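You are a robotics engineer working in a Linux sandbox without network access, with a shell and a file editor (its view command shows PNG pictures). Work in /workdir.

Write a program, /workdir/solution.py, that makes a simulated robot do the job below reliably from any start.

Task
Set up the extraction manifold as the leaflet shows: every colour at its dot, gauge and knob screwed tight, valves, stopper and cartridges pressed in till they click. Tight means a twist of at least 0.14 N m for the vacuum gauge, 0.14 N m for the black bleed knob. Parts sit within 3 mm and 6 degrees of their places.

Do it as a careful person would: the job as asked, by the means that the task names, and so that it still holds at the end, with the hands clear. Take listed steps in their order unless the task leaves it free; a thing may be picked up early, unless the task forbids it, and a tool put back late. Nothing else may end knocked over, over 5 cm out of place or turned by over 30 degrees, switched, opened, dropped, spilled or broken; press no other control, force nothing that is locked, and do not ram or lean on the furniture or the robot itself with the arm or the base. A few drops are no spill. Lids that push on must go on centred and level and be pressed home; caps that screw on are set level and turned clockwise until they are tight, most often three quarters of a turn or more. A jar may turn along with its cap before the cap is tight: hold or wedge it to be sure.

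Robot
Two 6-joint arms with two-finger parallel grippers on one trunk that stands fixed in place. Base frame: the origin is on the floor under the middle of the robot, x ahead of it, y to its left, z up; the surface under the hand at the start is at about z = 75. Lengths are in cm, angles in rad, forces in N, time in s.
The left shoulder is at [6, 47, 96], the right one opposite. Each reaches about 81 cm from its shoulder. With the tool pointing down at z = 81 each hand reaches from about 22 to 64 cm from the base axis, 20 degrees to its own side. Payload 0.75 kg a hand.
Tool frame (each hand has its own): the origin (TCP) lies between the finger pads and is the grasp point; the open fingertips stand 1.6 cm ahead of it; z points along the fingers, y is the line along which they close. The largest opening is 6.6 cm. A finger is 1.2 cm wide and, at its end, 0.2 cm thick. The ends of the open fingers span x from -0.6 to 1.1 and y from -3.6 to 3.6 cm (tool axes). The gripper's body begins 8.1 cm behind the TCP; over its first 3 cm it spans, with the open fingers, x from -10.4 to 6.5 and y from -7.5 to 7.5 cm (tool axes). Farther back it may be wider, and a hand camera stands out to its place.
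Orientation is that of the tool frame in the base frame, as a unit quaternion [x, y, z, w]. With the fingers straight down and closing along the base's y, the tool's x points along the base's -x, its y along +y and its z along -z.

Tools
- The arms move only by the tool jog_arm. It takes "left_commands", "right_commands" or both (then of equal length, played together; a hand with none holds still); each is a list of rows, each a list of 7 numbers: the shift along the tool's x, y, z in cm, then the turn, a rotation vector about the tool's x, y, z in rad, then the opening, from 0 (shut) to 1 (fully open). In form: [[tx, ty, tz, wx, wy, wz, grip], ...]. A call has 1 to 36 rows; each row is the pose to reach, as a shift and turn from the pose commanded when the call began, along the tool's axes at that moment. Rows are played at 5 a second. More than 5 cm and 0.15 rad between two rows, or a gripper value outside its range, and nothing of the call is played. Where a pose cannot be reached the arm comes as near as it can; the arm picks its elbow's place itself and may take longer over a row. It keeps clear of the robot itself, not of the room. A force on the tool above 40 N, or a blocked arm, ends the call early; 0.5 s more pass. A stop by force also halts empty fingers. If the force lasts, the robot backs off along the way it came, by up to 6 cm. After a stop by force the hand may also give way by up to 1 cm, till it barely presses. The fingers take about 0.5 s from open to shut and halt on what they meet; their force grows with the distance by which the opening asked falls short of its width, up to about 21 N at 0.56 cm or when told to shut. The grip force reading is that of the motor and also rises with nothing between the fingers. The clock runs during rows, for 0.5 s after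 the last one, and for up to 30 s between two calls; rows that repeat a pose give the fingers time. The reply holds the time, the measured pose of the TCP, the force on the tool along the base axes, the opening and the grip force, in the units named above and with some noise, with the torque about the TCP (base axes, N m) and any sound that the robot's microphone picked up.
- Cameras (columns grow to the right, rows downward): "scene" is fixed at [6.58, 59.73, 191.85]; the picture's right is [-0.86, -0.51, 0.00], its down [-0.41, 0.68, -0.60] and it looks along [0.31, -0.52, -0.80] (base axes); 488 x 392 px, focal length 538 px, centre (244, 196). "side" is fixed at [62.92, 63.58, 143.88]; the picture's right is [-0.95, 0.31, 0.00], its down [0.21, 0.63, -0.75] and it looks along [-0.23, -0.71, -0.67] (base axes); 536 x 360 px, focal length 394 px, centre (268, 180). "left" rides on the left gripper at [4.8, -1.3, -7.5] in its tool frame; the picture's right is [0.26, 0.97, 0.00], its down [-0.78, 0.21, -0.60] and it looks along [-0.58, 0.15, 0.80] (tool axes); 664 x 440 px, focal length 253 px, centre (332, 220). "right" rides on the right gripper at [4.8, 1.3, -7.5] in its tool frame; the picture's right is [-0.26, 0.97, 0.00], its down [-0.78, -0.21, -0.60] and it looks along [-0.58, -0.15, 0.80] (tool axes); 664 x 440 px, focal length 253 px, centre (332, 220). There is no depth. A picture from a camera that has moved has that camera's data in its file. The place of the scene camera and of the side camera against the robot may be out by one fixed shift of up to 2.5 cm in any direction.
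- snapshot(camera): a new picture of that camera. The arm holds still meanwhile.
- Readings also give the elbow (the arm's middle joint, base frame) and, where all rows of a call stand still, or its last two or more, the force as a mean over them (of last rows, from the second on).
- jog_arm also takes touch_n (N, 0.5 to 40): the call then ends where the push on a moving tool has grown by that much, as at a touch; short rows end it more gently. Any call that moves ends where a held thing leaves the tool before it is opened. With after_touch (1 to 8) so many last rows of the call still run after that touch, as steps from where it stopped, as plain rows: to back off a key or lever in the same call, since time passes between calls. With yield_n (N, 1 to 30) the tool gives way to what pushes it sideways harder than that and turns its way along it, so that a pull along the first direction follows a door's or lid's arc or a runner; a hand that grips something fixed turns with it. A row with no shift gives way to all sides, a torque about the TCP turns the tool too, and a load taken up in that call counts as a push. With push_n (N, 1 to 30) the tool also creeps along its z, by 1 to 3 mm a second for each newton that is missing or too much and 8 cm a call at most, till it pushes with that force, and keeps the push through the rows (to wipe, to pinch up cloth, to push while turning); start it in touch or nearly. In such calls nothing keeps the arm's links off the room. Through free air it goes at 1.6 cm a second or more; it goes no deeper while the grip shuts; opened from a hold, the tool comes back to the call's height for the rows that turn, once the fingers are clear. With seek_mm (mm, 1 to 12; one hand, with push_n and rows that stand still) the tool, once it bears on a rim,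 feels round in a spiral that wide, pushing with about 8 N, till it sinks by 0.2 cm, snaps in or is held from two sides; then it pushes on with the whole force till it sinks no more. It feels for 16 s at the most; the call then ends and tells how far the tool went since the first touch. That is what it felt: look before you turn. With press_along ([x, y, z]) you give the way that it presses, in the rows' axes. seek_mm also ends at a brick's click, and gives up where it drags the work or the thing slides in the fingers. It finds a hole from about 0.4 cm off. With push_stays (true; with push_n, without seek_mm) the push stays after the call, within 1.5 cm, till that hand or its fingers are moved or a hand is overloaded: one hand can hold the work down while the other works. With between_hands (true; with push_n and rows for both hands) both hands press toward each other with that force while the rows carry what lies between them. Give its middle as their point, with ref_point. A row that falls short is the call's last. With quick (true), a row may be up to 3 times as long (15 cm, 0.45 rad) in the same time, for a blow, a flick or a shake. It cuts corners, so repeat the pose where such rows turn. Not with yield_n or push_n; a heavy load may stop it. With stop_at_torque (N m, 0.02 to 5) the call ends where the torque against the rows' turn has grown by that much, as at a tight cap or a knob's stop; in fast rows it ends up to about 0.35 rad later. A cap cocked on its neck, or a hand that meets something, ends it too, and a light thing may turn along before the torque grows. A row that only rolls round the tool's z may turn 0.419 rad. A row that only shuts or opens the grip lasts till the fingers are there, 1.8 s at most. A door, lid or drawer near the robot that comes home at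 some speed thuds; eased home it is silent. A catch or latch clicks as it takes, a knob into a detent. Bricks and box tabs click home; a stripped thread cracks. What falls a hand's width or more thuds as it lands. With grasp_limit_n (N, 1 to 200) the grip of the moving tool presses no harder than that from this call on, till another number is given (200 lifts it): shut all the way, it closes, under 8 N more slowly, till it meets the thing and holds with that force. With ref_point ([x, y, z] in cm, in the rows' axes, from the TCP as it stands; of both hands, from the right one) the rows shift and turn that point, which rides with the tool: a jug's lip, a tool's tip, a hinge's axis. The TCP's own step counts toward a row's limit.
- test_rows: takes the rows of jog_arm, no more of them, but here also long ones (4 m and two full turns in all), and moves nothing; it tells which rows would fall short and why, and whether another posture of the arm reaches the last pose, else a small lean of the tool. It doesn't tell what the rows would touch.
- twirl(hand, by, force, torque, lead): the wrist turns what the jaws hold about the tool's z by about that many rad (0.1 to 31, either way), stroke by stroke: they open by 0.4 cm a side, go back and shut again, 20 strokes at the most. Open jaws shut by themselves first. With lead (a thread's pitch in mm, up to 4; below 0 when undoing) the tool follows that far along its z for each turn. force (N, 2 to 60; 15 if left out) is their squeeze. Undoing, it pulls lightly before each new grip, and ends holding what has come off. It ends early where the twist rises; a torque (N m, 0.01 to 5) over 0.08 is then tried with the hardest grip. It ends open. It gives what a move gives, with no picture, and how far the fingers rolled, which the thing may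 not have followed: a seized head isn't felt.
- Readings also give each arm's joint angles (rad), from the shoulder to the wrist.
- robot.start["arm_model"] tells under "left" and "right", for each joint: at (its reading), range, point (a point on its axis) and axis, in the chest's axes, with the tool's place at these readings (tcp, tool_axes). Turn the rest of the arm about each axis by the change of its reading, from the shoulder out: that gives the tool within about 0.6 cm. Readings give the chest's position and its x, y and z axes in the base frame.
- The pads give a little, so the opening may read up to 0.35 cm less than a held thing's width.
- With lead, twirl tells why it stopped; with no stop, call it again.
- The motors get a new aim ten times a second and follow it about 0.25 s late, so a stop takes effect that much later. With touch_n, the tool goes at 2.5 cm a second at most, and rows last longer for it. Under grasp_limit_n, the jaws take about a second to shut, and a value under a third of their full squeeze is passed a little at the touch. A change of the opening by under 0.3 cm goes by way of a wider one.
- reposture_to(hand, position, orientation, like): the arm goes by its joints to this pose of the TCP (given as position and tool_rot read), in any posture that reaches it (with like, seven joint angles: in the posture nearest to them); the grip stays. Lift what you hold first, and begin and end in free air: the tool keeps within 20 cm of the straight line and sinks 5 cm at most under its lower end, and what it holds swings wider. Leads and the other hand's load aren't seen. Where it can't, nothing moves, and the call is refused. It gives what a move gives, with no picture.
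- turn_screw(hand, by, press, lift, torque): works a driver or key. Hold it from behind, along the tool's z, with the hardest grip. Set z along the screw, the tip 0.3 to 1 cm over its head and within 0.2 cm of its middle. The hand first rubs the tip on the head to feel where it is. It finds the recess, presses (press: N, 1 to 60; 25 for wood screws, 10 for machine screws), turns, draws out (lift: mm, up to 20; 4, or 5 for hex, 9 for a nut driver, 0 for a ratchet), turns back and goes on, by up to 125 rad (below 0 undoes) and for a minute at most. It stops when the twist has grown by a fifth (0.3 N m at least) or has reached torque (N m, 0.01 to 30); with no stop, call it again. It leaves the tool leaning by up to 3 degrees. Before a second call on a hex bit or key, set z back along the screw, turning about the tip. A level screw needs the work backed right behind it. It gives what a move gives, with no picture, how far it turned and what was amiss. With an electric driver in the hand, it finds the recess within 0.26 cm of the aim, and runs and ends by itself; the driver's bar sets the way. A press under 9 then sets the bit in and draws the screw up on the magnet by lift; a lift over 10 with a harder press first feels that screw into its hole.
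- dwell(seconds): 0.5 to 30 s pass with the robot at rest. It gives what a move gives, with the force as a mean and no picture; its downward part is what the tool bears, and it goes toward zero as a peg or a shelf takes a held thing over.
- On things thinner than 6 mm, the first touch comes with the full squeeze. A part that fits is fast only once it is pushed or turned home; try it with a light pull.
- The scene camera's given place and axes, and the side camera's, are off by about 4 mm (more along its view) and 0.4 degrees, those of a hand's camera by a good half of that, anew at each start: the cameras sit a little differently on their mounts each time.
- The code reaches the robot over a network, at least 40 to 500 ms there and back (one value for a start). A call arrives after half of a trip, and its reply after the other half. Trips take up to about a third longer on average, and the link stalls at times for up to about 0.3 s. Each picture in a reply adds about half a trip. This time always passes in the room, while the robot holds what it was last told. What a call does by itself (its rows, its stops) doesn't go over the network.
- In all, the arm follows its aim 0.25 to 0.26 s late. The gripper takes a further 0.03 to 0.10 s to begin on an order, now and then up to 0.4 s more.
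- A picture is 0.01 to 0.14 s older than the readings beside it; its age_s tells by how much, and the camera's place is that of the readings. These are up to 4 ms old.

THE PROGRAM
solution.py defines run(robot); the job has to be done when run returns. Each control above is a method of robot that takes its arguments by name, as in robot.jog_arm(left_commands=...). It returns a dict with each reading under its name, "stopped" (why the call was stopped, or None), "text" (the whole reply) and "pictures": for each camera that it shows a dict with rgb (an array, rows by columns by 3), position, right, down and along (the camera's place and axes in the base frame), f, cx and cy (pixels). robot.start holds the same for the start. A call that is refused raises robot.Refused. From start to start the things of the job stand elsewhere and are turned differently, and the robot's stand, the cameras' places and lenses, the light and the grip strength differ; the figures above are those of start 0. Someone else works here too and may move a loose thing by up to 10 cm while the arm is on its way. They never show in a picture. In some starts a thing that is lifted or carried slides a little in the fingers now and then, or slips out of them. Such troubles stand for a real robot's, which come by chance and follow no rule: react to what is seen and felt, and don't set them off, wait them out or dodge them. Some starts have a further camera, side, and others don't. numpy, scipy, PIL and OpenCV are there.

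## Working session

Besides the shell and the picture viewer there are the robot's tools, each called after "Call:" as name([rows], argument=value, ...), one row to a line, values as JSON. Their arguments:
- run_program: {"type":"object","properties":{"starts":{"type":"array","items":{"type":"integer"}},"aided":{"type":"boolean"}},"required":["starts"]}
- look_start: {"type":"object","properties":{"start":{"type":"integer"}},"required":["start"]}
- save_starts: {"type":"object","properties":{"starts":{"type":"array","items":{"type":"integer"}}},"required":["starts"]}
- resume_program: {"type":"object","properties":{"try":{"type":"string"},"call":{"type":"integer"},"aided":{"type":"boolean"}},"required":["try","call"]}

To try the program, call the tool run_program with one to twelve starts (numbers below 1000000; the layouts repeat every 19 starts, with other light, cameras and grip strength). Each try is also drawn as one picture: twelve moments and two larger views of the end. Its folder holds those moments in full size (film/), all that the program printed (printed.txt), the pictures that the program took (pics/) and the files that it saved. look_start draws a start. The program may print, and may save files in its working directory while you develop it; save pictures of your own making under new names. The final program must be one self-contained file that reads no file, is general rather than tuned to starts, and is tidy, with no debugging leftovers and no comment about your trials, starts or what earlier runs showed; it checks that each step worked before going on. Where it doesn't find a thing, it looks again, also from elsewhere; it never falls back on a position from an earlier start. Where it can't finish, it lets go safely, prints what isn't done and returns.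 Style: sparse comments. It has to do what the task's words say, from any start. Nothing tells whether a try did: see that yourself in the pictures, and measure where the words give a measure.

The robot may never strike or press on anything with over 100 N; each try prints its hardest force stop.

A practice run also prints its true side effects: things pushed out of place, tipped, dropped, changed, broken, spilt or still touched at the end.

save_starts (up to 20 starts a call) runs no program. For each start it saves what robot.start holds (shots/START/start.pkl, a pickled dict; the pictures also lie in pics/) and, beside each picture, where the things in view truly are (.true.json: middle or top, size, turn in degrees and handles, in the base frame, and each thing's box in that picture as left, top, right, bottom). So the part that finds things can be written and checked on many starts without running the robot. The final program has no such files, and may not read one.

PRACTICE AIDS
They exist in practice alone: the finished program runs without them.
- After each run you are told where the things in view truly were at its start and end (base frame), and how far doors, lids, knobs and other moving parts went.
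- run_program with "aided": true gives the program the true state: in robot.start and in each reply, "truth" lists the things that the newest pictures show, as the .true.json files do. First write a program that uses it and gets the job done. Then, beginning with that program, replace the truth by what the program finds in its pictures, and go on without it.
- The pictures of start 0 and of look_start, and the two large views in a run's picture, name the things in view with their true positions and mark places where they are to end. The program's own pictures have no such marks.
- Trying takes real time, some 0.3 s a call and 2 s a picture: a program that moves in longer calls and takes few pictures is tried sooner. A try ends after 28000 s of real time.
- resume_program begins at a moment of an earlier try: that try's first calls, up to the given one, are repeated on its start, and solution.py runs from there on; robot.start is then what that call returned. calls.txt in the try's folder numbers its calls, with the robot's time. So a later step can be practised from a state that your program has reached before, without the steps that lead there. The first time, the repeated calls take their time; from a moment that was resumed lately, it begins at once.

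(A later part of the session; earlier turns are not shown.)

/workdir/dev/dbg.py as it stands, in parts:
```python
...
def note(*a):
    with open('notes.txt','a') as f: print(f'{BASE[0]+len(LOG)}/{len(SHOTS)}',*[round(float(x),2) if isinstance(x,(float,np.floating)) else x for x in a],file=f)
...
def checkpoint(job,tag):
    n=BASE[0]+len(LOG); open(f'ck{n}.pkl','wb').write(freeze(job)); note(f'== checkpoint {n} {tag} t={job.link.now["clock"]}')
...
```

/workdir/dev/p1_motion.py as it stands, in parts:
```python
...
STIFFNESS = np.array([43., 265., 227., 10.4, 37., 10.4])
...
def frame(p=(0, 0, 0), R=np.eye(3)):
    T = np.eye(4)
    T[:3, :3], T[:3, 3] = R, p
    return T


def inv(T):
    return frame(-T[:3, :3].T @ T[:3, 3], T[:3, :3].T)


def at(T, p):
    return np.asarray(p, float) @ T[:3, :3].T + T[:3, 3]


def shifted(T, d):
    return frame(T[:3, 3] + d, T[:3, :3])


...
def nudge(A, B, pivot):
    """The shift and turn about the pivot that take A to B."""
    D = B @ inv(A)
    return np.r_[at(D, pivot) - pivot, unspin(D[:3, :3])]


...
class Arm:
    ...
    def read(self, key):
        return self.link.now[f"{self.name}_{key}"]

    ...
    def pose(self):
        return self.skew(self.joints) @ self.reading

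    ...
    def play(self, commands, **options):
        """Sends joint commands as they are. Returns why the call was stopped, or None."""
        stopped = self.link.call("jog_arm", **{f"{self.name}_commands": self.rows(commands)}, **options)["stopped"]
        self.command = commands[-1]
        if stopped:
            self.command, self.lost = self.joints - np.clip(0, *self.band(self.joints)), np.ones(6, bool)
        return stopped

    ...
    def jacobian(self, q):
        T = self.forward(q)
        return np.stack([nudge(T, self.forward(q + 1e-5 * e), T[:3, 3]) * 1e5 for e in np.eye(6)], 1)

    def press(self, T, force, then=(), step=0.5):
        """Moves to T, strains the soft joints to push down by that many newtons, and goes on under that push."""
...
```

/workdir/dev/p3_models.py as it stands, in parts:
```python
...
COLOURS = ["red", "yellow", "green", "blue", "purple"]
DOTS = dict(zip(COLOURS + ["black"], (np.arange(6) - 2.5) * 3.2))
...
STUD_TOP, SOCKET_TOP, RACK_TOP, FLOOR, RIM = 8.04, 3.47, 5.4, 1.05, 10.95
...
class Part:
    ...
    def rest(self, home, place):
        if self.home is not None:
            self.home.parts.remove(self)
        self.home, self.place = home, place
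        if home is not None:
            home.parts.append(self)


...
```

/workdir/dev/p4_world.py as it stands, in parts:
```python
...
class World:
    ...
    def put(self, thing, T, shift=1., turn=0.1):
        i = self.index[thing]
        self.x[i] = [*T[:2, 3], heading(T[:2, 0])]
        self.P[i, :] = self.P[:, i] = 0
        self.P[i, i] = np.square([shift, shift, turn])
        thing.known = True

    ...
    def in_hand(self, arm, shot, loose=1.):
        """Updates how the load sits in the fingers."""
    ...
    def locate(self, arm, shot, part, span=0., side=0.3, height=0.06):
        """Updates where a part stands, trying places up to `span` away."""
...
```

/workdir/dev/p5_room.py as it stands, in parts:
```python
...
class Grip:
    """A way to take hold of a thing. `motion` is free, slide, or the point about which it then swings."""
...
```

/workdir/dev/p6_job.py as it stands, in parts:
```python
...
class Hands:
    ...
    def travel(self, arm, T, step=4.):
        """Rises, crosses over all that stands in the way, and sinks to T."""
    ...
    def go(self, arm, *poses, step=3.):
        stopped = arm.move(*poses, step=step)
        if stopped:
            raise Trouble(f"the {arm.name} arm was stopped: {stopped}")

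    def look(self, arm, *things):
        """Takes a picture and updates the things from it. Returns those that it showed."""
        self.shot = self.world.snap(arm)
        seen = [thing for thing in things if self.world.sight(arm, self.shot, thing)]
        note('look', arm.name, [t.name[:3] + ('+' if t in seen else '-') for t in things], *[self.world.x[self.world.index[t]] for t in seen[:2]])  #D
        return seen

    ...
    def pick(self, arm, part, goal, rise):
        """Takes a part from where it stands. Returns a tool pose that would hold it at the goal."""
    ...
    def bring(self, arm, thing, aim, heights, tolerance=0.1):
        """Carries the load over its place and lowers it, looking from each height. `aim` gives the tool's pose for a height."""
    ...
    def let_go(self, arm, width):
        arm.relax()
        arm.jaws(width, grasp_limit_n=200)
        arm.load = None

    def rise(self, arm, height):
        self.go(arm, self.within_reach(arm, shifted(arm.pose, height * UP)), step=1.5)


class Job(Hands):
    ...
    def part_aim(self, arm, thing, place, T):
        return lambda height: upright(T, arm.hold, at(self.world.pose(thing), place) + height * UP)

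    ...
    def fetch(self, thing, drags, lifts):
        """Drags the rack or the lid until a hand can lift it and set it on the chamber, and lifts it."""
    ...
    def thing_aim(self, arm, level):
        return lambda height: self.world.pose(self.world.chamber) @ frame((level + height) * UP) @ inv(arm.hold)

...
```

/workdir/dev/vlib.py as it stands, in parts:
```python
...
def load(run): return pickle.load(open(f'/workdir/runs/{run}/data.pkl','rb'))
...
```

```bash
cd /workdir/dev; cat dbg.py e6.py mk.sh nt.sh vlib.py mos.py t10.py t4.py; ls ../runs
```

```text
import pickle, time, io, re, os, traceback
np.set_printoptions(linewidth=200,suppress=True,precision=2)
LOG=[]; SHOTS=[]; TRUTH={}; BASE=[0]
def note(*a):
    with open('notes.txt','a') as f: print(f'{BASE[0]+len(LOG)}/{len(SHOTS)}',*[round(float(x),2) if isinstance(x,(float,np.floating)) else x for x in a],file=f)
_call=Link.call
def _truth(r):
    t=r.get('truth')
    if t:
        for x in (t if isinstance(t,list) else t.get('things',[])): TRUTH[x['name']]=x
def extra(r):
    return ' | '.join(l for l in r['text'].split('\n') if l.strip() and not re.match(r'(left|right)_(position|tool_rot|force|mean force|ft_torque|opening|grip_force|joint angles|elbow)|chest|clock|truth|(left|right) joints allow',l))
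def call(self,name,**o):
    r=_call(self,name,**o); _truth(r)
    LOG.append(dict(name=name,o=o,r={k:v for k,v in r.items() if k!='pictures'}))
    e=extra(r)
    if not re.fullmatch(QUIET,e): note('>>',name,e[:500])
    return r
QUIET=r''
Link.call=call
JOB=[]
def picture(self,camera,tag=''):
    r=self.robot.snapshot(camera=camera); _truth(r); p=r['pictures'][camera]
    LOG.append(dict(name='snapshot',o=camera,r={}))
    SHOTS.append(dict(cam=camera,tag=tag,n=BASE[0]+len(LOG),pic=p,r={k:v for k,v in self.now.items() if k!='pictures'},truth=r.get('truth'),state=freeze(JOB[0]) if JOB else None))
    return p
Link.picture=picture
def save(): pickle.dump(dict(log=LOG,shots=SHOTS),open('data.pkl','wb'))
def freeze(job):
    class P(pickle.Pickler):
        def persistent_id(s,o):
            if isinstance(o,type) and globals().get(o.__name__) is o: return o.__name__
            if o is job.link.robot: return 'ROBOT'
            if isinstance(o,Shot): return 'NONE'
    job.link.now={k:v for k,v in job.link.now.items() if k!='pictures'}
    f=io.BytesIO(); P(f,2).dump(job); return f.getvalue()
def thaw(data,robot):
    class U(pickle.Unpickler):
        def persistent_load(s,n): return robot if n=='ROBOT' else None if n=='NONE' else globals()[n]
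    return U(io.BytesIO(data)).load()
def checkpoint(job,tag):
    n=BASE[0]+len(LOG); open(f'ck{n}.pkl','wb').write(freeze(job)); note(f'== checkpoint {n} {tag} t={job.link.now["clock"]}')
def begin(robot):
    if RESUME: 
        import base64,zlib
        job=thaw(zlib.decompress(base64.b64decode(RESUME[1])),robot); BASE[0]=RESUME[0]
        for p in job.world.parts.values():
            q=Part(p.kind,p.colour); p.__dict__.update({k:v for k,v in q.__dict__.items() if k not in ('home','place')})
    else: job=Job(robot)
    JOB[:]=[job]; return job
RESUME=None
def guarded(fn):
    def run(robot):
        try: fn(begin(robot))
        except Exception:
            note(traceback.format_exc()); print(traceback.format_exc()[-300:])
        finally: save()
    return run
@guarded
def run(J):
    J.survey(); checkpoint(J,'survey')
    J.find_knob()
    J.move_chamber(SCREW_PLACE); checkpoint(J,'chamber')
    J.screw('knob'); checkpoint(J,'knob')
    J.screw('gauge'); checkpoint(J,'gauge')
    J.move_chamber(FILL_PLACE); checkpoint(J,'chamber2')
    J.set_rack(); checkpoint(J,'rack')
#!/bin/bash
# mk.sh experiment.py [run_dir call]
cd /workdir/dev
cat p1_motion.py p2_vision.py p3_models.py p4_world.py p5_room.py p6_job.py dbg.py $1 > ../solution.py
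if [ -n "$2" ]; then python - $2 $3 >> ../solution.py <<'P'
import sys,base64,zlib
print('RESUME=(%s,%r)'%(sys.argv[2],base64.b64encode(zlib.compress(open(f'../runs/{sys.argv[1]}/ck{sys.argv[2]}.pkl','rb').read())).decode()))
P
fi
python -m py_compile ../solution.py && echo built
#!/bin/bash
# nt.sh run [exclude regex] [include regex]
cat /workdir/runs/$1/notes.txt | grep -Ev "${2:-XXXX}" | grep -E "${3:-.}" | sed -E 's/ +/ /g; s/\[ /[/g; s/ \]/]/g; s/([[ -])0\./\1./g' | cut -c1-${W:-220}
import os
for f in ('p1_motion.py','p2_vision.py','p3_models.py','p4_world.py','p5_room.py','p6_job.py','dbg.py'): exec(compile(open('/workdir/dev/'+f).read(),f,'exec'))
import pickle,json
from mos import mosaic
np.set_printoptions(linewidth=200,suppress=True,precision=2)
def darkmask(shot,pic):
    g=cv2.GaussianBlur(pic['rgb'].astype(np.float32),(0,0),1)
    return g
def overlay(shot,C,solids,pic,s=3,crop=None,fit=None):
    im=cv2.resize(pic['rgb'],None,fx=s,fy=s,interpolation=cv2.INTER_CUBIC)
    im=(255*(im/255.)**0.75).astype(np.uint8)
    o=fit.outline if fit is not None else Outline(shot,C,solids,0.02)
    uv=shot.pixels(C,o.points)
    for k,p in enumerate((uv+0.5)*s-0.5):
        col=(0,255,0) if fit is None or fit.good[k]>0.5 else (255,0,0)
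        cv2.circle(im,(int(round(p[0])),int(round(p[1]))),1,col,-1)
    if crop:
        c=((uv.min(0)+uv.max(0))/2*s).astype(int) if len(uv) else np.array([0,0])
        x=int(np.clip(c[0]-crop[0]//2,0,im.shape[1]-crop[0]));y=int(np.clip(c[1]-crop[1]//2,0,im.shape[0]-crop[1]))
        im=im[y:y+crop[1],x:x+crop[0]]
    return im

class Replay:
    def __init__(s,start): s.start=start
    def snapshot(s,camera): return {'pictures':{camera:s.pic}}
def setup(k):
    rob=Replay(pickle.load(open(f'/workdir/shots/{k%19}/start.pkl','rb'))); L=Link(rob); arms=[Arm(L,'left'),Arm(L,'right')]
    return rob,L,{a.name:a for a in arms},World(L,arms)
def wire(shot,C,solids,pic,centre,s=3,size=(900,600),gamma=0.9):
    im=cv2.resize(pic['rgb'],None,fx=s,fy=s,interpolation=cv2.INTER_CUBIC); im=(255*(im/255.)**gamma).astype(np.uint8)
    for x in solids:
        p,_=x.edges(C[:3,3],shot.f*0.8)
        for u in (shot.pixels(C,p[(p-C[:3,3])@C[:3,2]>1])+0.5)*s-0.5:
            if abs(u).max()<1e4: cv2.circle(im,(int(round(u[0])),int(round(u[1]))),1,(255,0,0),-1)
    c=(shot.pixels(C,np.array(centre))*s).astype(int)
    x=int(np.clip(c[0]-size[0]//2,0,im.shape[1]-size[0]));y=int(np.clip(c[1]-size[1]//2,0,im.shape[0]-size[1]))
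    return im[y:y+size[1],x:x+size[0]]
Link.call=_call
Link.picture=lambda s,c: s.robot.pic
def load(run): return pickle.load(open(f'/workdir/runs/{run}/data.pkl','rb'))
def at_shot(d):
    "job state just before shot d, and the shot"
    rob=Replay(None); J=thaw(d['state'],rob); rob.pic=d['pic']; a=J.left if d['cam']=='left' else J.right
    return J,a,J.world.snap(a)
def fake(k):
    "job with true layout k"
    from lay import layout
    rob=Replay(pickle.load(open(f'/workdir/shots/{k%19}/start.pkl','rb'))); J=Job(rob); W=J.world; o=layout(k%19); f=o['off']
    tr={'chamber':o['chamber']-np.r_[0.4*flat(o['chamber'][2])[:2],0],'rack':o.get('rack'),'lid':o.get('lid'),'tube holder':[57,28.5+f,0],'valve holder':[57.5,-33+f,0],'cartridge holder':[57.5,-40.5+f,0],'stand':[49.5,20.5+f,0]}
    for th in W.things: W.put(th,frame([*tr[th.name][:2],75],rot_z(tr[th.name][2])),.1,.01)
    for th,kind,cols in ((W.tubes,'tube','ybprg'),(W.valves,'valve','grspyb'),(W.cartridges,'cartridge','pgybr')):
        for x,c in zip(th.slots,cols):
            p=Part('stopper') if c=='s' else Part(kind,[n for n in COLOURS if n[0]==c][0]); p.rest(th,frame([x,0,th.seat])); W.parts[p.name]=p
    for n,x in (('knob',-3.2),('gauge',3.5)): p=Part(n); p.rest(W.stand,frame([x,0,.5])); W.parts[n]=p
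    return J
def note(*a): pass
import pickle,sys,numpy as np
from PIL import Image,ImageDraw
def mosaic(ims,out,cols=3,labels=None,scale=1):
    w=max(i.shape[1] for i in ims); h=max(i.shape[0] for i in ims)
    w=int(w*scale);h=int(h*scale)
    M=Image.new('RGB',(w*cols,h*((len(ims)+cols-1)//cols)))
    for j,i in enumerate(ims):
        im=Image.fromarray(np.ascontiguousarray(i))
        if scale!=1: im=im.resize((int(im.width*scale),int(im.height*scale)),Image.LANCZOS)
        if labels: ImageDraw.Draw(im).text((3,3),str(labels[j]),fill=(255,0,0))
        M.paste(im,(w*(j%cols),h*(j//cols)))
    M.save(out)
if __name__=='__main__':
    D=pickle.load(open(sys.argv[1],'rb'))['shots']; idx=eval(sys.argv[2])
    mosaic([D[i]['pic']['rgb'] for i in idx],'/workdir/tmp/m.png',int(sys.argv[3]) if len(sys.argv)>3 else 3,[f"{i} {D[i]['tag']}" for i in idx],float(sys.argv[4]) if len(sys.argv)>4 else 1)
from vlib import *
from multiprocessing import Pool
def simdrag(self,thing,grips,wish,shortfall,enough):
    W=self.world; o=f'{thing.name[:3]} {W.x[W.index[thing]].round(1)} '; t=time.time()
    for i in range(8):
        if shortfall(W.x[W.index[thing]])<=enough: break
        try: g,way=plan_drag(W,thing,grips,wish,shortfall,i)
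        except Trouble as e: o+=' FAIL'; break
        ok=all(g.arm.reaches(frame([x,y,75],rot_z(a))@g.T,0.45) for x,y,a in way)
        o+=f'| {g.arm.name[0]} {g.motion[:2] if isinstance(g.motion,str) else "sw"} {g.T[0,3]:.0f} l{g.lean} c{plan_drag.best[0]:.0f} n{len(way)//12} {way[-1].round(1)}{"" if ok else " NOREACH"} '
        W.x[W.index[thing]]=way[-1]
    self.out+=re.sub(' +',' ',o)+f' {time.time()-t:.0f}s\n   '
    if thing is not W.chamber: raise StopIteration
Hands.drag=simdrag
def one(k):
    J=fake(k); J.out=f'{k} '; W=J.world
    if 'c' in sys.argv[1]: J.move_chamber(SCREW_PLACE)
    W.x[W.index[W.chamber]]=FILL_PLACE*[1,1,np.sign(W.x[W.index[W.chamber]][2])]
    for n in PORTS: W.parts[n].rest(W.chamber,frame([PORTS[n],0,7.3]))
    try: 
        if 'r' in sys.argv[1]: J.set_rack()
    except StopIteration: pass
    W.rack.known=False; W.unstock(W.tubes)
    try: 
        if 'l' in sys.argv[1]: J.set_lid()
    except StopIteration: pass
    return J.out.strip()
import sys
if __name__=='__main__': print('\n'.join(Pool(2).map(one,range(19))))
from t2 import *
def survey(k):
    D=pickle.load(open(f'../runs/008_start{k}/data.pkl','rb'))['shots']; rob,L,A,W=setup(k); o=''
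    for i in range(1,9):
        d=D[i]; L.now=d['r']; rob.pic=d['pic']; a=A[d['cam']]
        s=W.snap(a); o+=f' {i}:'
        for th in W.things:
            kn=th.known
            if W.sight(a,s,th): o+=th.name[0].lower() if kn else th.name[0].upper()
    return D,rob,L,A,W,o
def one(k):
    D,rob,L,A,W,o=survey(k); tr=truths(k)
    o=f'{k} {o} bench {W.bench:.2f}\n    '
    for th in W.things:
        e=W.x[W.index[th]]-tr[th.name]; e[2]=np.degrees(wrap(e[2]) if th.loose or th is W.stand else wrap(2*e[2])/2)
        o+=f'{th.name[:3]} {e.round(1) if th.known else None} '
    o+='\n    '+' '.join(''.join(p.name[0] for p in sorted(th.parts,key=lambda p:W.where(p)[0,3])) for th in (W.tubes,W.valves,W.cartridges))+f' {np.degrees(A["left"].errors[:6]).round(1)} {np.degrees(A["right"].errors[:6]).round(1)}'
    return o
if __name__=='__main__': print('\n'.join(Pool(2).map(one,[20,21,22,23,24,25,26,27,29,32])))
002_start6
003_start0
004_start0
005_start0
006_start0
007_start0
007_start2
007_start9
008_start20
008_start21
008_start22
008_start23
008_start24
008_start25
008_start26
008_start27
008_start29
008_start32
009_start0
009_start6
010_start0
011_start0
012_start0
013_start0
014_start0
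014_start2
```

View /workdir/start0/pics/000_side.png

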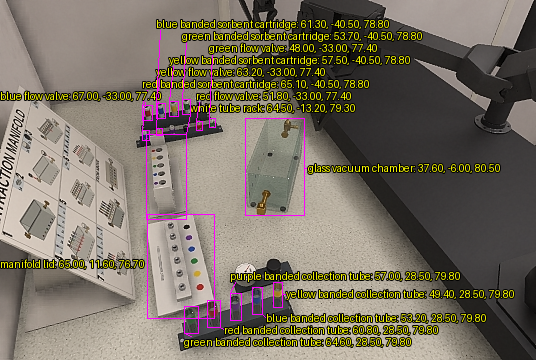

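```bash
cd /workdir/dev; ./nt.sh 014_start0 "XXXX" "." | tail -32; cat >> p6_job.py <<'E'

    def far_first(self, arm, thing, colours):
        return sorted(colours, key=lambda c: -np.linalg.norm(at(self.world.pose(thing), [DOTS[c], 0, 0]) - arm.shoulder))

    def set_tube(self, colour):
        world, arm, rack = self.world, self.left, self.world.rack
        part, mouth = world.parts[f"{colour} tube"], np.array([DOTS[colour], 0, RACK_TOP])
        T = self.pick(arm, part, world.pose(rack) @ frame([DOTS[colour], 0, 0.2]), (3.8, 10.5))
        aim = self.part_aim(arm, rack, mouth, T)
        self.bring(arm, rack, aim, (5.5, 1.5, 0.3))
        self.go(arm, aim(-1.5), step=0.4)
        note('entered', at(inv(world.pose(rack)) @ arm.pose @ arm.hold, [0, 0, 0]) - mouth)  #D
        self.look(arm, rack)
        fit = world.in_hand(arm, self.shot, 0.5)
        note('hold', round(fit.share, 2), round(fit.count), fit.x if fit.count else None)  #D
        self.go(arm, aim(0.35 - RACK_TOP), step=0.8)
        note('down', at(inv(world.pose(rack)) @ arm.pose @ arm.hold, [0, 0, 0]) - mouth)  #D
        self.let_go(arm, part.width + 0.9)
        part.rest(rack, frame([DOTS[colour], 0, 0.2]))
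        self.rise(arm, 5)
        self.look(arm, rack)
        fit = world.locate(arm, self.shot, part, 0, 0.05, 0.3)
        note('placed', round(fit.share, 2), round(fit.count), part.place[:3, 3] - mouth)  #D
E
cat > e7.py <<'E'
@guarded
def run(J):
    for c in J.far_first(J.left, J.world.rack, COLOURS)[:2]:
        J.set_tube(c); checkpoint(J,'tube '+c)
E
./mk.sh e7.py 014_start0 270
```

```text
229/52 close .6 .6 21.6
231/52 dragged [-.32 .47 -.03] .6
234/53 look right ['cha+'] [25.87 -1.96 1.59]
234/53 == checkpoint 234 chamber2 t=395.6
234/53 drag rack right [-10.1 .01 8.24] -1.57 .3 free [62.51 -13.87 1.51] [40.13 -16.37 1.51] 19.03 1
237/54 look right ['rac+'] [64.57 -13.68 1.51]
239/55 look right ['rac+'] [64.6 -13.7 1.51]
240/55 at [-.12 .04 -.08]
241/55 close .4 .36 21.0
243/55 dragged [-.1 -.1 -.2] .36
246/56 look right ['rac+'] [40.11 -16.5 1.51]
246/56 lift rack right 0 [14.96 .] [17.4 1.63]
248/57 look right ['cha+'] [25.85 -1.94 1.59]
251/58 look right ['rac+'] [40.18 -16.44 1.51]
253/59 look right ['rac+'] [40.2 -16.47 1.51]
254/59 at [-.08 -.07 -.06]
255/59 close 3.9 3.96 20.9
257/60 look right []
257/60 hold .82 209 [.04 .19 . .01 -.01 -.] 3.96
257/60 == checkpoint 257 rack held t=427.3
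259/61 look right ['cha-']
259/61 bring .83 210 [-.01 .04 .01 . -. .]
261/62 look right ['cha-']
261/62 bring .83 212 [-.01 -.02 -.03 -. -. -.]
262/62 miss [-.1 -. .19] [-.21 -.01 .12]
263/62 miss [.08 -.01 .23] [-.05 -.01 .16]
265/63 look right ['cha-']
265/63 entered .84 [.19 -.11 -.25 -.01 -.01 -.] [.02 -. -.02 -. -. .]
266/63 down [-.05 .03 .38 .01 . -.] 3.98
268/63 open 3.98
270/64 look right ['rac+', 'cha+'] [25.76 -1.96 1.59] [25.94 -1.91 1.59]
270/64 == checkpoint 270 rack t=442.1
built
```

Call:
resume_program(try="014_start0", call=270)

```text
start 0: the program ran to its end; ended at 501 s after 46 calls; force stops 0; side effects: none; picture: runs/015_start0/film.png
truly, at the start (base frame, cm): glass vacuum chamber middle [37.6, -6.0, 80.5], turned 60.0 degrees; white tube rack middle [64.5, -13.2, 79.3], turned 87.0 degrees; manifold lid middle [65.0, 11.6, 76.7], turned -91.0 degrees; red banded collection tube middle [60.8, 28.5, 79.8], turned -90.0 degrees; yellow banded collection tube middle [49.4, 28.5, 79.8], turned -90.0 degrees; green banded collection tube middle [64.6, 28.5, 79.8], turned -90.0 degrees; blue banded collection tube middle [53.2, 28.5, 79.8], turned -90.0 degrees; purple banded collection tube middle [57.0, 28.5, 79.8], turned -90.0 degrees; red flow valve middle [51.8, -33.0, 77.4], turned -90.0 degrees; red banded sorbent cartridge middle [65.1, -40.5, 78.8], turned -90.0 degrees; yellow flow valve middle [63.2, -33.0, 77.4], turned -90.0 degrees; yellow banded sorbent cartridge middle [57.5, -40.5, 78.8], turned -90.0 degrees; green flow valve middle [48.0, -33.0, 77.4], turned -90.0 degrees; green banded sorbent cartridge middle [53.7, -40.5, 78.8], turned -90.0 degrees; blue flow valve middle [67.0, -33.0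, 77.4], turned -90.0 degrees; blue banded sorbent cartridge middle [61.3, -40.5, 78.8], turned -90.0 degrees
truly, at the end (base frame, cm): glass vacuum chamber middle [25.7, -1.2, 80.5], turned 91.0 degrees; white tube rack middle [25.6, -1.8, 80.3], turned 91.0 degrees; manifold lid middle [65.0, 11.6, 76.7], turned -91.0 degrees; red banded collection tube middle [25.7, -9.8, 80.8], turned -153.0 degrees; yellow banded collection tube middle [25.7, -6.8, 80.8], turned -139.0 degrees; green banded collection tube middle [64.6, 28.5, 79.8], turned -90.0 degrees; blue banded collection tube middle [53.2, 28.5, 79.8], turned -90.0 degrees; purple banded collection tube middle [57.0, 28.5, 79.8], turned -90.0 degrees; red flow valve middle [51.8, -33.0, 77.4], turned -90.0 degrees; red banded sorbent cartridge middle [65.1, -40.5, 78.8], turned -90.0 degrees; yellow flow valve middle [63.2, -33.0, 77.4], turned -90.0 degrees; yellow banded sorbent cartridge middle [57.5, -40.5, 78.8], turned -90.0 degrees; green flow valve middle [48.0, -33.0, 77.4], turned -90.0 degrees; green banded sorbent cartridge middle [53.7, -40.5, 78.8], turned -90.0 degrees; blue flow valve middle [67.0, -33.0, 77.4], turned -90.0 degrees; blue banded sorbent cartridge middle [61.3, -40.5, 78.8], turned -90.0 degrees
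```

```bash
cd /workdir/dev; ./nt.sh 015_start0; python mos.py ../runs/015_start0/data.pkl "[1,2,3,4,5,6]" 2 1
```

```text
271/0 pick red tube 2.5 .28 -.33 -1.43
274/1 look left ['tub+'] [57.27 28.1 -.]
274/1 locate red tube .37 7 [3.8 . .4] [. .]
276/2 look left ['tub+'] [57.27 28.1 -.]
276/2 locate red tube .59 14 [3.8 .02 .4] [. -.]
277/2 at [-.35 .16 -.28]
278/2 close 1.6 1.42 21.0
280/3 look left []
280/3 hold .87 16 [.07 .09 -.04 -. . -.] 1.39
282/4 look left ['rac+'] [25.73 -1.99 1.58]
282/4 bring .89 17 [. -.06 .02 -.01 -. .]
284/5 look left ['rac+'] [25.71 -2.02 1.58]
284/5 bring .71 13 [-.01 .01 -.02 -. -. -.]
285/5 miss [-.02 .22 -.14]
286/5 miss [-.38 .15 -.13]
287/5 miss [-.26 .03 -.16]
289/5 entered [.16 .01 -1.95]
290/6 look left ['rac+'] [25.72 -2.02 1.58]
290/6 hold .83 16 [.01 -.02 .02 -. -. .]
291/6 down [-.01 .04 -4.91]
295/7 look left ['rac+'] [25.69 -2.02 1.59]
295/7 placed .61 14 [-.01 .03 -5.02]
295/7 == checkpoint 295 tube red t=475.4
295/7 pick yellow tube 1.1 .14 -.41 -1.22
298/8 look left ['tub+'] [57.28 28.12 -.]
298/8 locate yellow tube .7 13 [-7.65 .02 .41] [.01 -.]
300/9 look left ['tub+'] [57.28 28.12 -.]
300/9 locate yellow tube .75 22 [-7.75 .05 .43] [.02 -.01]
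301/9 at [-.06 .08 -.16]
302/9 close 1.6 1.42 20.9
304/10 look left []
304/10 hold .76 14 [-.03 -.01 -.04 . . -.] 1.42
306/11 look left ['rac+'] [25.7 -2.01 1.59]
306/11 bring .55 11 [.02 .02 -.01 -. -. -.]
308/12 look left ['rac+'] [25.68 -2.01 1.59]
308/12 bring .54 10 [-. -.02 .01 -. -. .]
309/12 miss [. .09 .12]
310/12 entered [.04 -.02 -1.59]
311/13 look left ['rac+'] [25.69 -2.03 1.59]
311/13 hold .59 12 [.04 -.01 -.01 -.01 -. -.]
312/13 down [-.21 .12 -4.94]
316/14 look left ['rac+'] [25.66 -2.08 1.59]
316/14 placed .57 13 [-.03 .02 -4.86]
316/14 == checkpoint 316 tube yellow t=500.4
```

View /workdir/tmp/m.png

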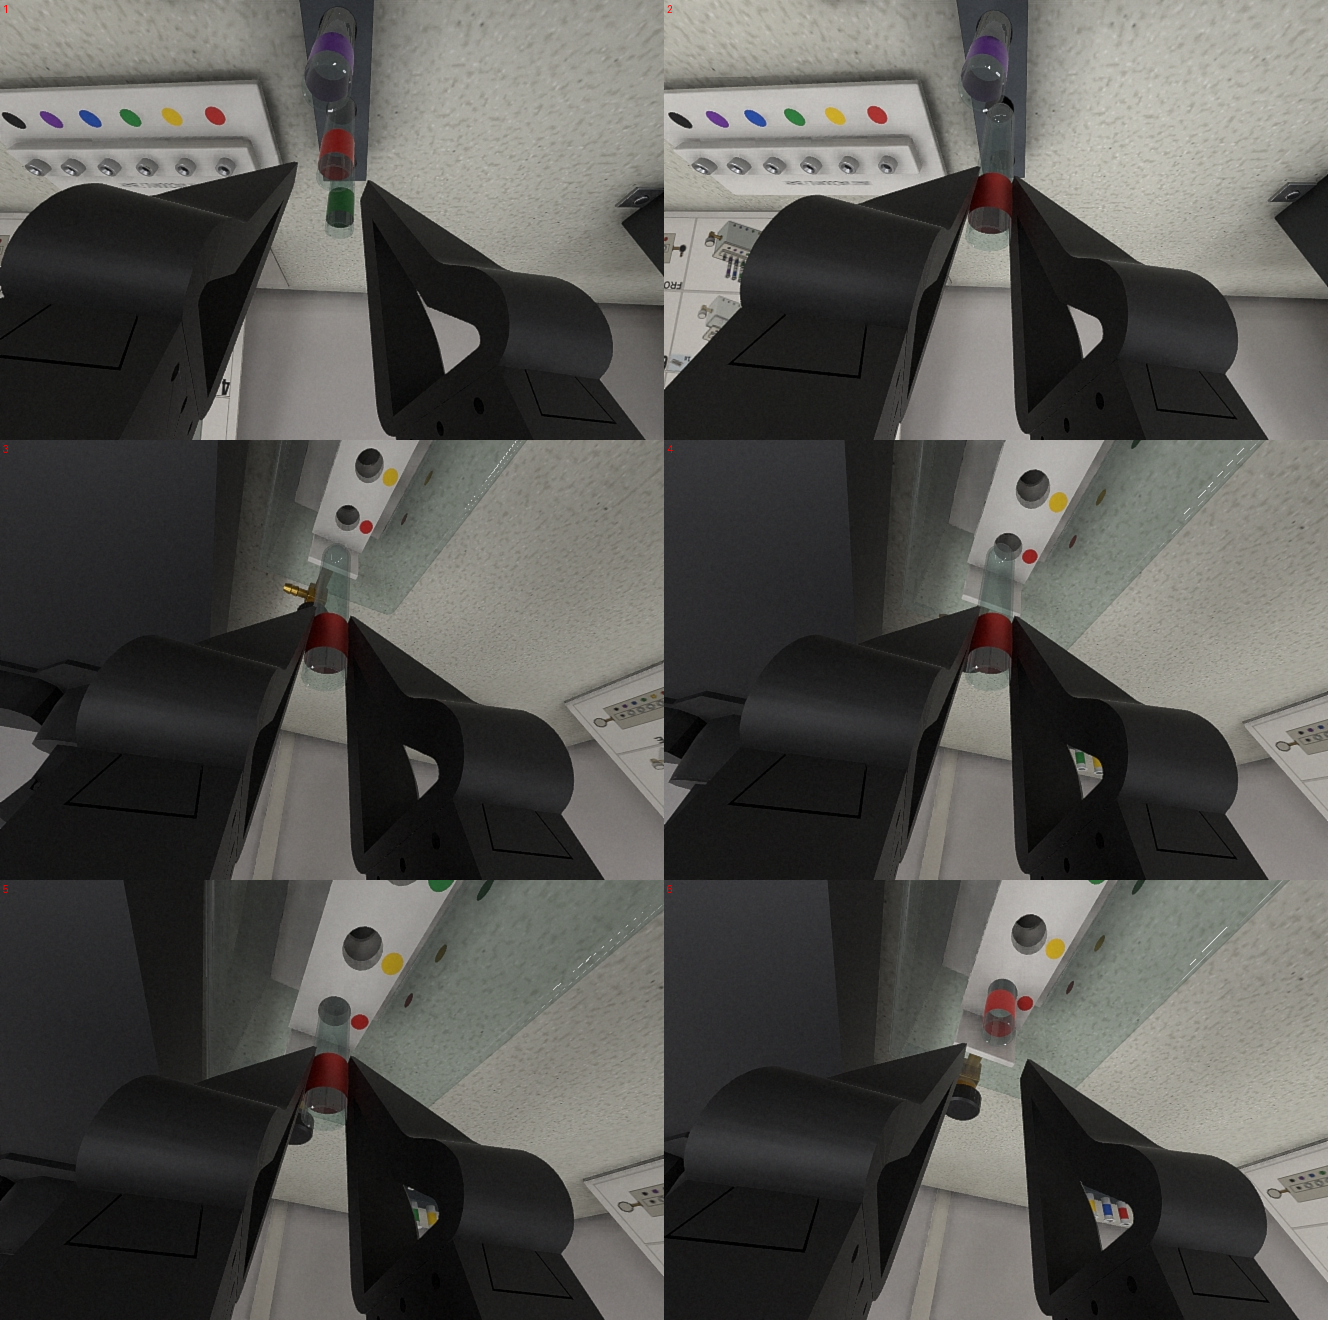

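```bash
cd /workdir/dev; cat >> p6_job.py <<'E'

    def set_lid(self):
        world, lid, chamber = self.world, self.world.lid, self.world.chamber
        drags = [Grip(arm, [end * 8, 0, SOCKET_TOP + 0.15], facing, lean, 1.22, 2.2) for arm, end, facing, lean in
                 itertools.product(self.arms, (1, -1), np.arange(12) * np.pi / 6, (0, 0.3, 0.55, 0.78))]
        lifts = [Grip(arm, [0, 0, 2.65], facing, 0, 2.9, 4.6) for arm in self.arms for facing in (0, np.pi)]
        arm = self.fetch(lid, drags, lifts)
        checkpoint(self, 'lid held')  #D
        aim = self.thing_aim(arm, RIM)
        self.travel(arm, shifted(aim(2.5), [12, 0, 0]))
        self.look(arm, chamber)
        self.bring(arm, chamber, aim, (2.5, 1.2))
        self.go(arm, aim(0.1), step=0.4)
        note('down', nudge(aim(0) @ arm.hold, arm.pose @ arm.hold, (arm.pose @ arm.hold)[:3, 3]), arm.read('opening'))  #D
        arm.press(aim(0), 6)
        note('down', nudge(aim(0) @ arm.hold, arm.pose @ arm.hold, (arm.pose @ arm.hold)[:3, 3]), arm.read('opening'))  #D
        self.let_go(arm, 4.6)
        lid.level = RIM
        world.put(lid, world.pose(chamber), 0.3, 0.03)
        self.rise(arm, 8)
        self.look(arm, lid, chamber)
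E
time python t10.py l
```

```text
0 lid [65. 11.6 -1.6] | l fr -8 l0.78 c23 n1 [48. -7.6 -1.7]  1s
1 lid [64.2 8.8 -1.6] | l fr -8 l0.78 c22 n1 [47.9 -8. -1.7]  0s
2 lid [63. 1.2 -1.7] | l fr -8 l0.78 c26 n2 [ 50.6 -12.8 -1.8]  1s
3 lid [64.4 9.4 -1.6] | l fr -8 l0.78 c22 n1 [47.9 -8. -1.7]  0s
4 lid [64.4 9.1 -1.6] | l fr -8 l0.55 c21 n1 [47.9 -8. -1.7]  0s
5 lid [63.5 -0.7 -1.6] | r fr 8 l0.78 c25 n2 [ 47.7 -10.7 -1.6] NOREACH  1s
6 lid [47.3 4.6 3.1] | l fr 8 l0 c13 n1 [45.3 6.6 3.1]  0s
7 lid [64.2 2. -1.6] | r fr 8 l0.78 c24 n1 [ 54.6 -17.9 -1.6] NOREACH  1s
8 lid [63.1 12. -1.5] | l fr -8 l0.55 c28 n2 [45.3 -4.9 -1.8]  2s
9 lid [63.8 13.7 -1.5] | l fr -8 l0.55 c29 n3 [48.4 8.5 -2.9]  4s
10 lid [64.3 2.8 -1.5] | r fr 8 l0.78 c28 n2 [ 52.8 -22.4 -2. ] NOREACH  1s
11 lid [64.8 12.8 -1.6] | l fr -8 l0.55 c27 n2 [46.1 -6. -1.9]  2s
12 lid [65. 11. -1.6] | l fr -8 l0.78 c27 n2 [ 49.4 -14.7 -1.6]  1s
13 lid [64.3 12.4 -1.7] | l fr -8 l0.78 c27 n2 [45.5 -5.7 -2. ] NOREACH  3s
14 lid [63.3 9.7 -1.6] | l fr -8 l0.55 c25 n2 [43.7 -6.2 -1.7]  1s
15 lid [64.8 5.6 -1.6] | l fr -8 l0.55 c25 n2 [47.1 -7.9 -1.6]  1s
16 lid [64. 8. -1.7] | l fr -8 l0.78 c23 n1 [42.2 -3.7 -1.7] NOREACH  0s
17 lid [62.8 2.5 -1.6] | r fr 8 l0.78 c23 n1 [ 54.2 -15.9 -1.5] NOREACH  0s
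18 lid [64. 13.5 -1.6] | l fr -8 l0.55 c29 n3 [45.6 -4.9 -1.8]  3s
real	0m13.318s
user	0m22.377s
sys	0m2.652s
```

```bash
cd /workdir/dev; cat >> p6_job.py <<'E'

    def plug(self, part, colour, level):
        world, arm, lid = self.world, self.right, self.world.lid
        mouth = np.array([DOTS[colour], 0, level])
        T = self.pick(arm, part, world.pose(lid) @ frame(mouth), (3.5, 3))
        aim = self.part_aim(arm, lid, mouth, T)
        self.bring(arm, lid, aim, (4, 1.2, 0.3))
        checkpoint(self, 'over ' + part.name)  #D
        def tip(): return at(inv(world.pose(lid)) @ arm.pose @ arm.hold, [0, 0, 0]) - mouth
        self.go(arm, aim(-0.5), step=0.3)
        note('entered', tip())  #D
        self.look(arm, lid)
        for force in (5, 10, 15, 20, 25):
            d = arm.jacobian(arm.joints)[2] / 100 / STIFFNESS
            arm.play([arm.command - 5 * d] * 2)
            note('pressed', force, tip(), arm.read('force'))  #D
        self.look(arm, lid)
        self.let_go(arm, part.width + 1.1)
        note('let go', tip())
        part.rest(lid, frame(mouth + [0, 0, tip()[2]]))
        self.rise(arm, 3)
        self.look(arm, lid)
        fit = world.locate(arm, self.shot, part, 0, 0.05, 0.3)
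        note('placed', round(fit.share, 2), round(fit.count), part.place[:3, 3] - mouth)  #D
E
cat > e7.py <<'E'
@guarded
def run(J):
    for c in J.far_first(J.left, J.world.rack, COLOURS)[2:]:
        J.set_tube(c); checkpoint(J,'tube '+c)
    J.set_lid(); checkpoint(J,'lid')
    W=J.world
    J.plug(W.parts['stopper'],'black',SOCKET_TOP); checkpoint(J,'stopper')
    J.plug(W.parts['purple valve'],'purple',SOCKET_TOP); checkpoint(J,'valve')
E
./mk.sh e7.py 015_start0 316
```

```text
built
```

Call:
resume_program(try="015_start0", call=316)

```text
start 0: the program ran to its end; ended at 629 s after 94 calls; force stops 0; side effects: none; picture: runs/016_start0/film.png
truly, at the start (base frame, cm): glass vacuum chamber middle [37.6, -6.0, 80.5], turned 60.0 degrees; white tube rack middle [64.5, -13.2, 79.3], turned 87.0 degrees; manifold lid middle [65.0, 11.6, 76.7], turned -91.0 degrees; red banded collection tube middle [60.8, 28.5, 79.8], turned -90.0 degrees; yellow banded collection tube middle [49.4, 28.5, 79.8], turned -90.0 degrees; green banded collection tube middle [64.6, 28.5, 79.8], turned -90.0 degrees; blue banded collection tube middle [53.2, 28.5, 79.8], turned -90.0 degrees; purple banded collection tube middle [57.0, 28.5, 79.8], turned -90.0 degrees; red flow valve middle [51.8, -33.0, 77.4], turned -90.0 degrees; red banded sorbent cartridge middle [65.1, -40.5, 78.8], turned -90.0 degrees; yellow flow valve middle [63.2, -33.0, 77.4], turned -90.0 degrees; yellow banded sorbent cartridge middle [57.5, -40.5, 78.8], turned -90.0 degrees; green flow valve middle [48.0, -33.0, 77.4], turned -90.0 degrees; green banded sorbent cartridge middle [53.7, -40.5, 78.8], turned -90.0 degrees; blue flow valve middle [67.0, -33.0, 77.4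], turned -90.0 degrees; blue banded sorbent cartridge middle [61.3, -40.5, 78.8], turned -90.0 degrees
truly, at the end (base frame, cm): glass vacuum chamber middle [25.7, -1.2, 80.5], turned 91.0 degrees; white tube rack middle [25.7, -1.8, 80.3], turned 91.0 degrees; manifold lid middle [44.5, -6.5, 76.7], turned -84.0 degrees; red banded collection tube middle [25.8, -9.8, 80.8], turned -153.0 degrees; yellow banded collection tube middle [25.7, -6.5, 80.8], turned -139.0 degrees; green banded collection tube middle [25.7, -3.4, 80.8], turned -157.0 degrees; blue banded collection tube middle [25.7, -0.2, 80.8], turned -136.0 degrees; purple banded collection tube middle [25.6, 3.0, 80.8], turned -142.0 degrees; red flow valve middle [51.8, -33.0, 77.4], turned -90.0 degrees; red banded sorbent cartridge middle [65.1, -40.5, 78.8], turned -90.0 degrees; yellow flow valve middle [63.2, -33.0, 77.4], turned -90.0 degrees; yellow banded sorbent cartridge middle [57.5, -40.5, 78.8], turned -90.0 degrees; green flow valve middle [48.0, -33.0, 77.4], turned -90.0 degrees; green banded sorbent cartridge middle [53.7, -40.5, 78.8], turned -90.0 degrees; blue flow valve middle [67.0, -33.0, 77.4], turned -90.0 degrees; blue banded sorbent cartridge middle [61.3, -40.5, 78.8], turned -90.0 degrees
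=step)
    ~~~~~~~^^^^^^^^^^^^^^^^^^^^^^^^^^^
  File "solution.py", line 1213, in go
    raise Trouble(f"the {arm.name} arm was stopped: {stopped}")
<run_path>.Trouble: the right arm was stopped: stopped in row 5 (right hand): the held thing left the tool; the commanded pose is now the measured one
```

```bash
cd /workdir/dev; ./nt.sh 016_start0 "look left|locate|bring|File|\^|  " | tail -50;  python - <<'E'
import pickle
D=pickle.load(open('../runs/016_start0/data.pkl','rb')); print(len(D['shots']))
for l in D['log'][-3:]: print(l['name'], l['r'].get('text'))
E
python mos.py ../runs/016_start0/data.pkl "[-6,-5,-4,-3,-2,-1]" 2 1
```

```text
316/0 pick green tube 2.6 .28 -.31 -1.5
323/2 close 1.6 1.42 20.9
331/5 entered [-.64 -.24 -.35]
337/7 == checkpoint 337 tube green t=528.7
337/7 pick blue tube .0 .0 -.38 -1.18
344/9 close 1.6 1.42 21.1
352/12 miss [.02 .03 .17]
353/12 entered [.04 -.05 -1.68]
355/13 down [-.07 -.04 -4.87]
359/14 == checkpoint 359 tube blue t=553.4
359/14 pick purple tube .1 .0 -.35 -1.25
366/16 close 1.6 1.39 20.5
368/17 hold .63 8 [. . . . . .] 1.39
383/21 == checkpoint 383 tube purple t=581.2
390/23 close 1.22 1.15 20.8
403/26 look right ['lid+'] [44.82 -7.57 -1.66]
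405/27 look right ['lid+'] [44.84 -7.58 -1.66]
406/27 at [.08 -.03 -.03]
407/27 close 2.9 2.76 20.7
409/28 look right []
409/28 == checkpoint 409 lid held t=627.1
410/28 >> jog_arm stopped in row 5 (right hand): the held thing left the tool; the commanded pose is now the measured one
410/28 Traceback (most recent call last):
<run_path>.Trouble: the right arm was stopped: stopped in row 5 (right hand): the held thing left the tool; the commanded pose is now the measured one
28
jog_arm clock: 627.1
left_position: [29.23, 42.46, 104.02]
left_tool_rot: [0.108, 0.994, 0.028, -0.008]
left_force: [5.2, -1.5, -0.4]
left_ft_torque: [0.05, -0.13, 0.03]
left_opening: 2.23
left_grip_force: 0.0
left_joint angles: [0.239, -0.387, 0.0, 2.026, -0.054, 1.527, 0.024]
left_elbow: [0.37, 48.42, 126.01]
right_position: [44.75, -7.25, 80.91]
right_tool_rot: [0.751, 0.661, 0.001, 0.008]
right_force: [2.2, 1.4, -8.3]
right_ft_torque: [0.11, -0.23, 0.03]
right_opening: 2.76
right_grip_force: 21.3
right_joint angles: [0.805, 0.887, 0.0, 1.005, -0.017, 1.248, 2.506]
right_elbow: [24.71, -27.51, 110.3]
right joints allow a turn about the tool's z of: [0.524, -5.585]
chest position: [-0.0, -0.0, 96.01]
chest axes: [[1.0, 0.0, 0.0], [0.0, 1.0, 0.0], [0.0, 0.0, 1.0]]
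snapshot None
jog_arm clock: 629.0
left_position: [29.22, 42.47, 104.03]
left_tool_rot: [0.108, 0.994, 0.028, -0.008]
left_force: [-0.1, 1.5, 0.1]
left_ft_torque: [0.0, 0.07, -0.03]
left_opening: 2.23
left_grip_force: 0.1
left_joint angles: [0.237, -0.387, 0.0, 2.026, -0.054, 1.527, 0.024]
left_elbow: [0.37, 48.42, 126.01]
right_position: [44.38, -6.35, 83.91]
right_tool_rot: [0.664, 0.747, 0.007, 0.009]
right_force: [-0.7, -0.2, 1.8]
right_ft_torque: [-0.23, 0.18, -0.04]
right_opening: 0.0
right_grip_force: 15.1
right_joint angles: [0.82, 0.853, 0.0, 0.965, -0.016, 1.307, 2.278]
right_elbow: [24.11, -27.61, 111.21]
right joints allow a turn about the tool's z of: [0.698, -5.236]
chest position: [-0.0, -0.0, 96.01]
chest axes: [[1.0, 0.0, 0.0], [0.0, 1.0, 0.0], [0.0, 0.0, 1.0]]
stopped in row 5 (right hand): the held thing left the tool; the commanded pose is now the measured one
```

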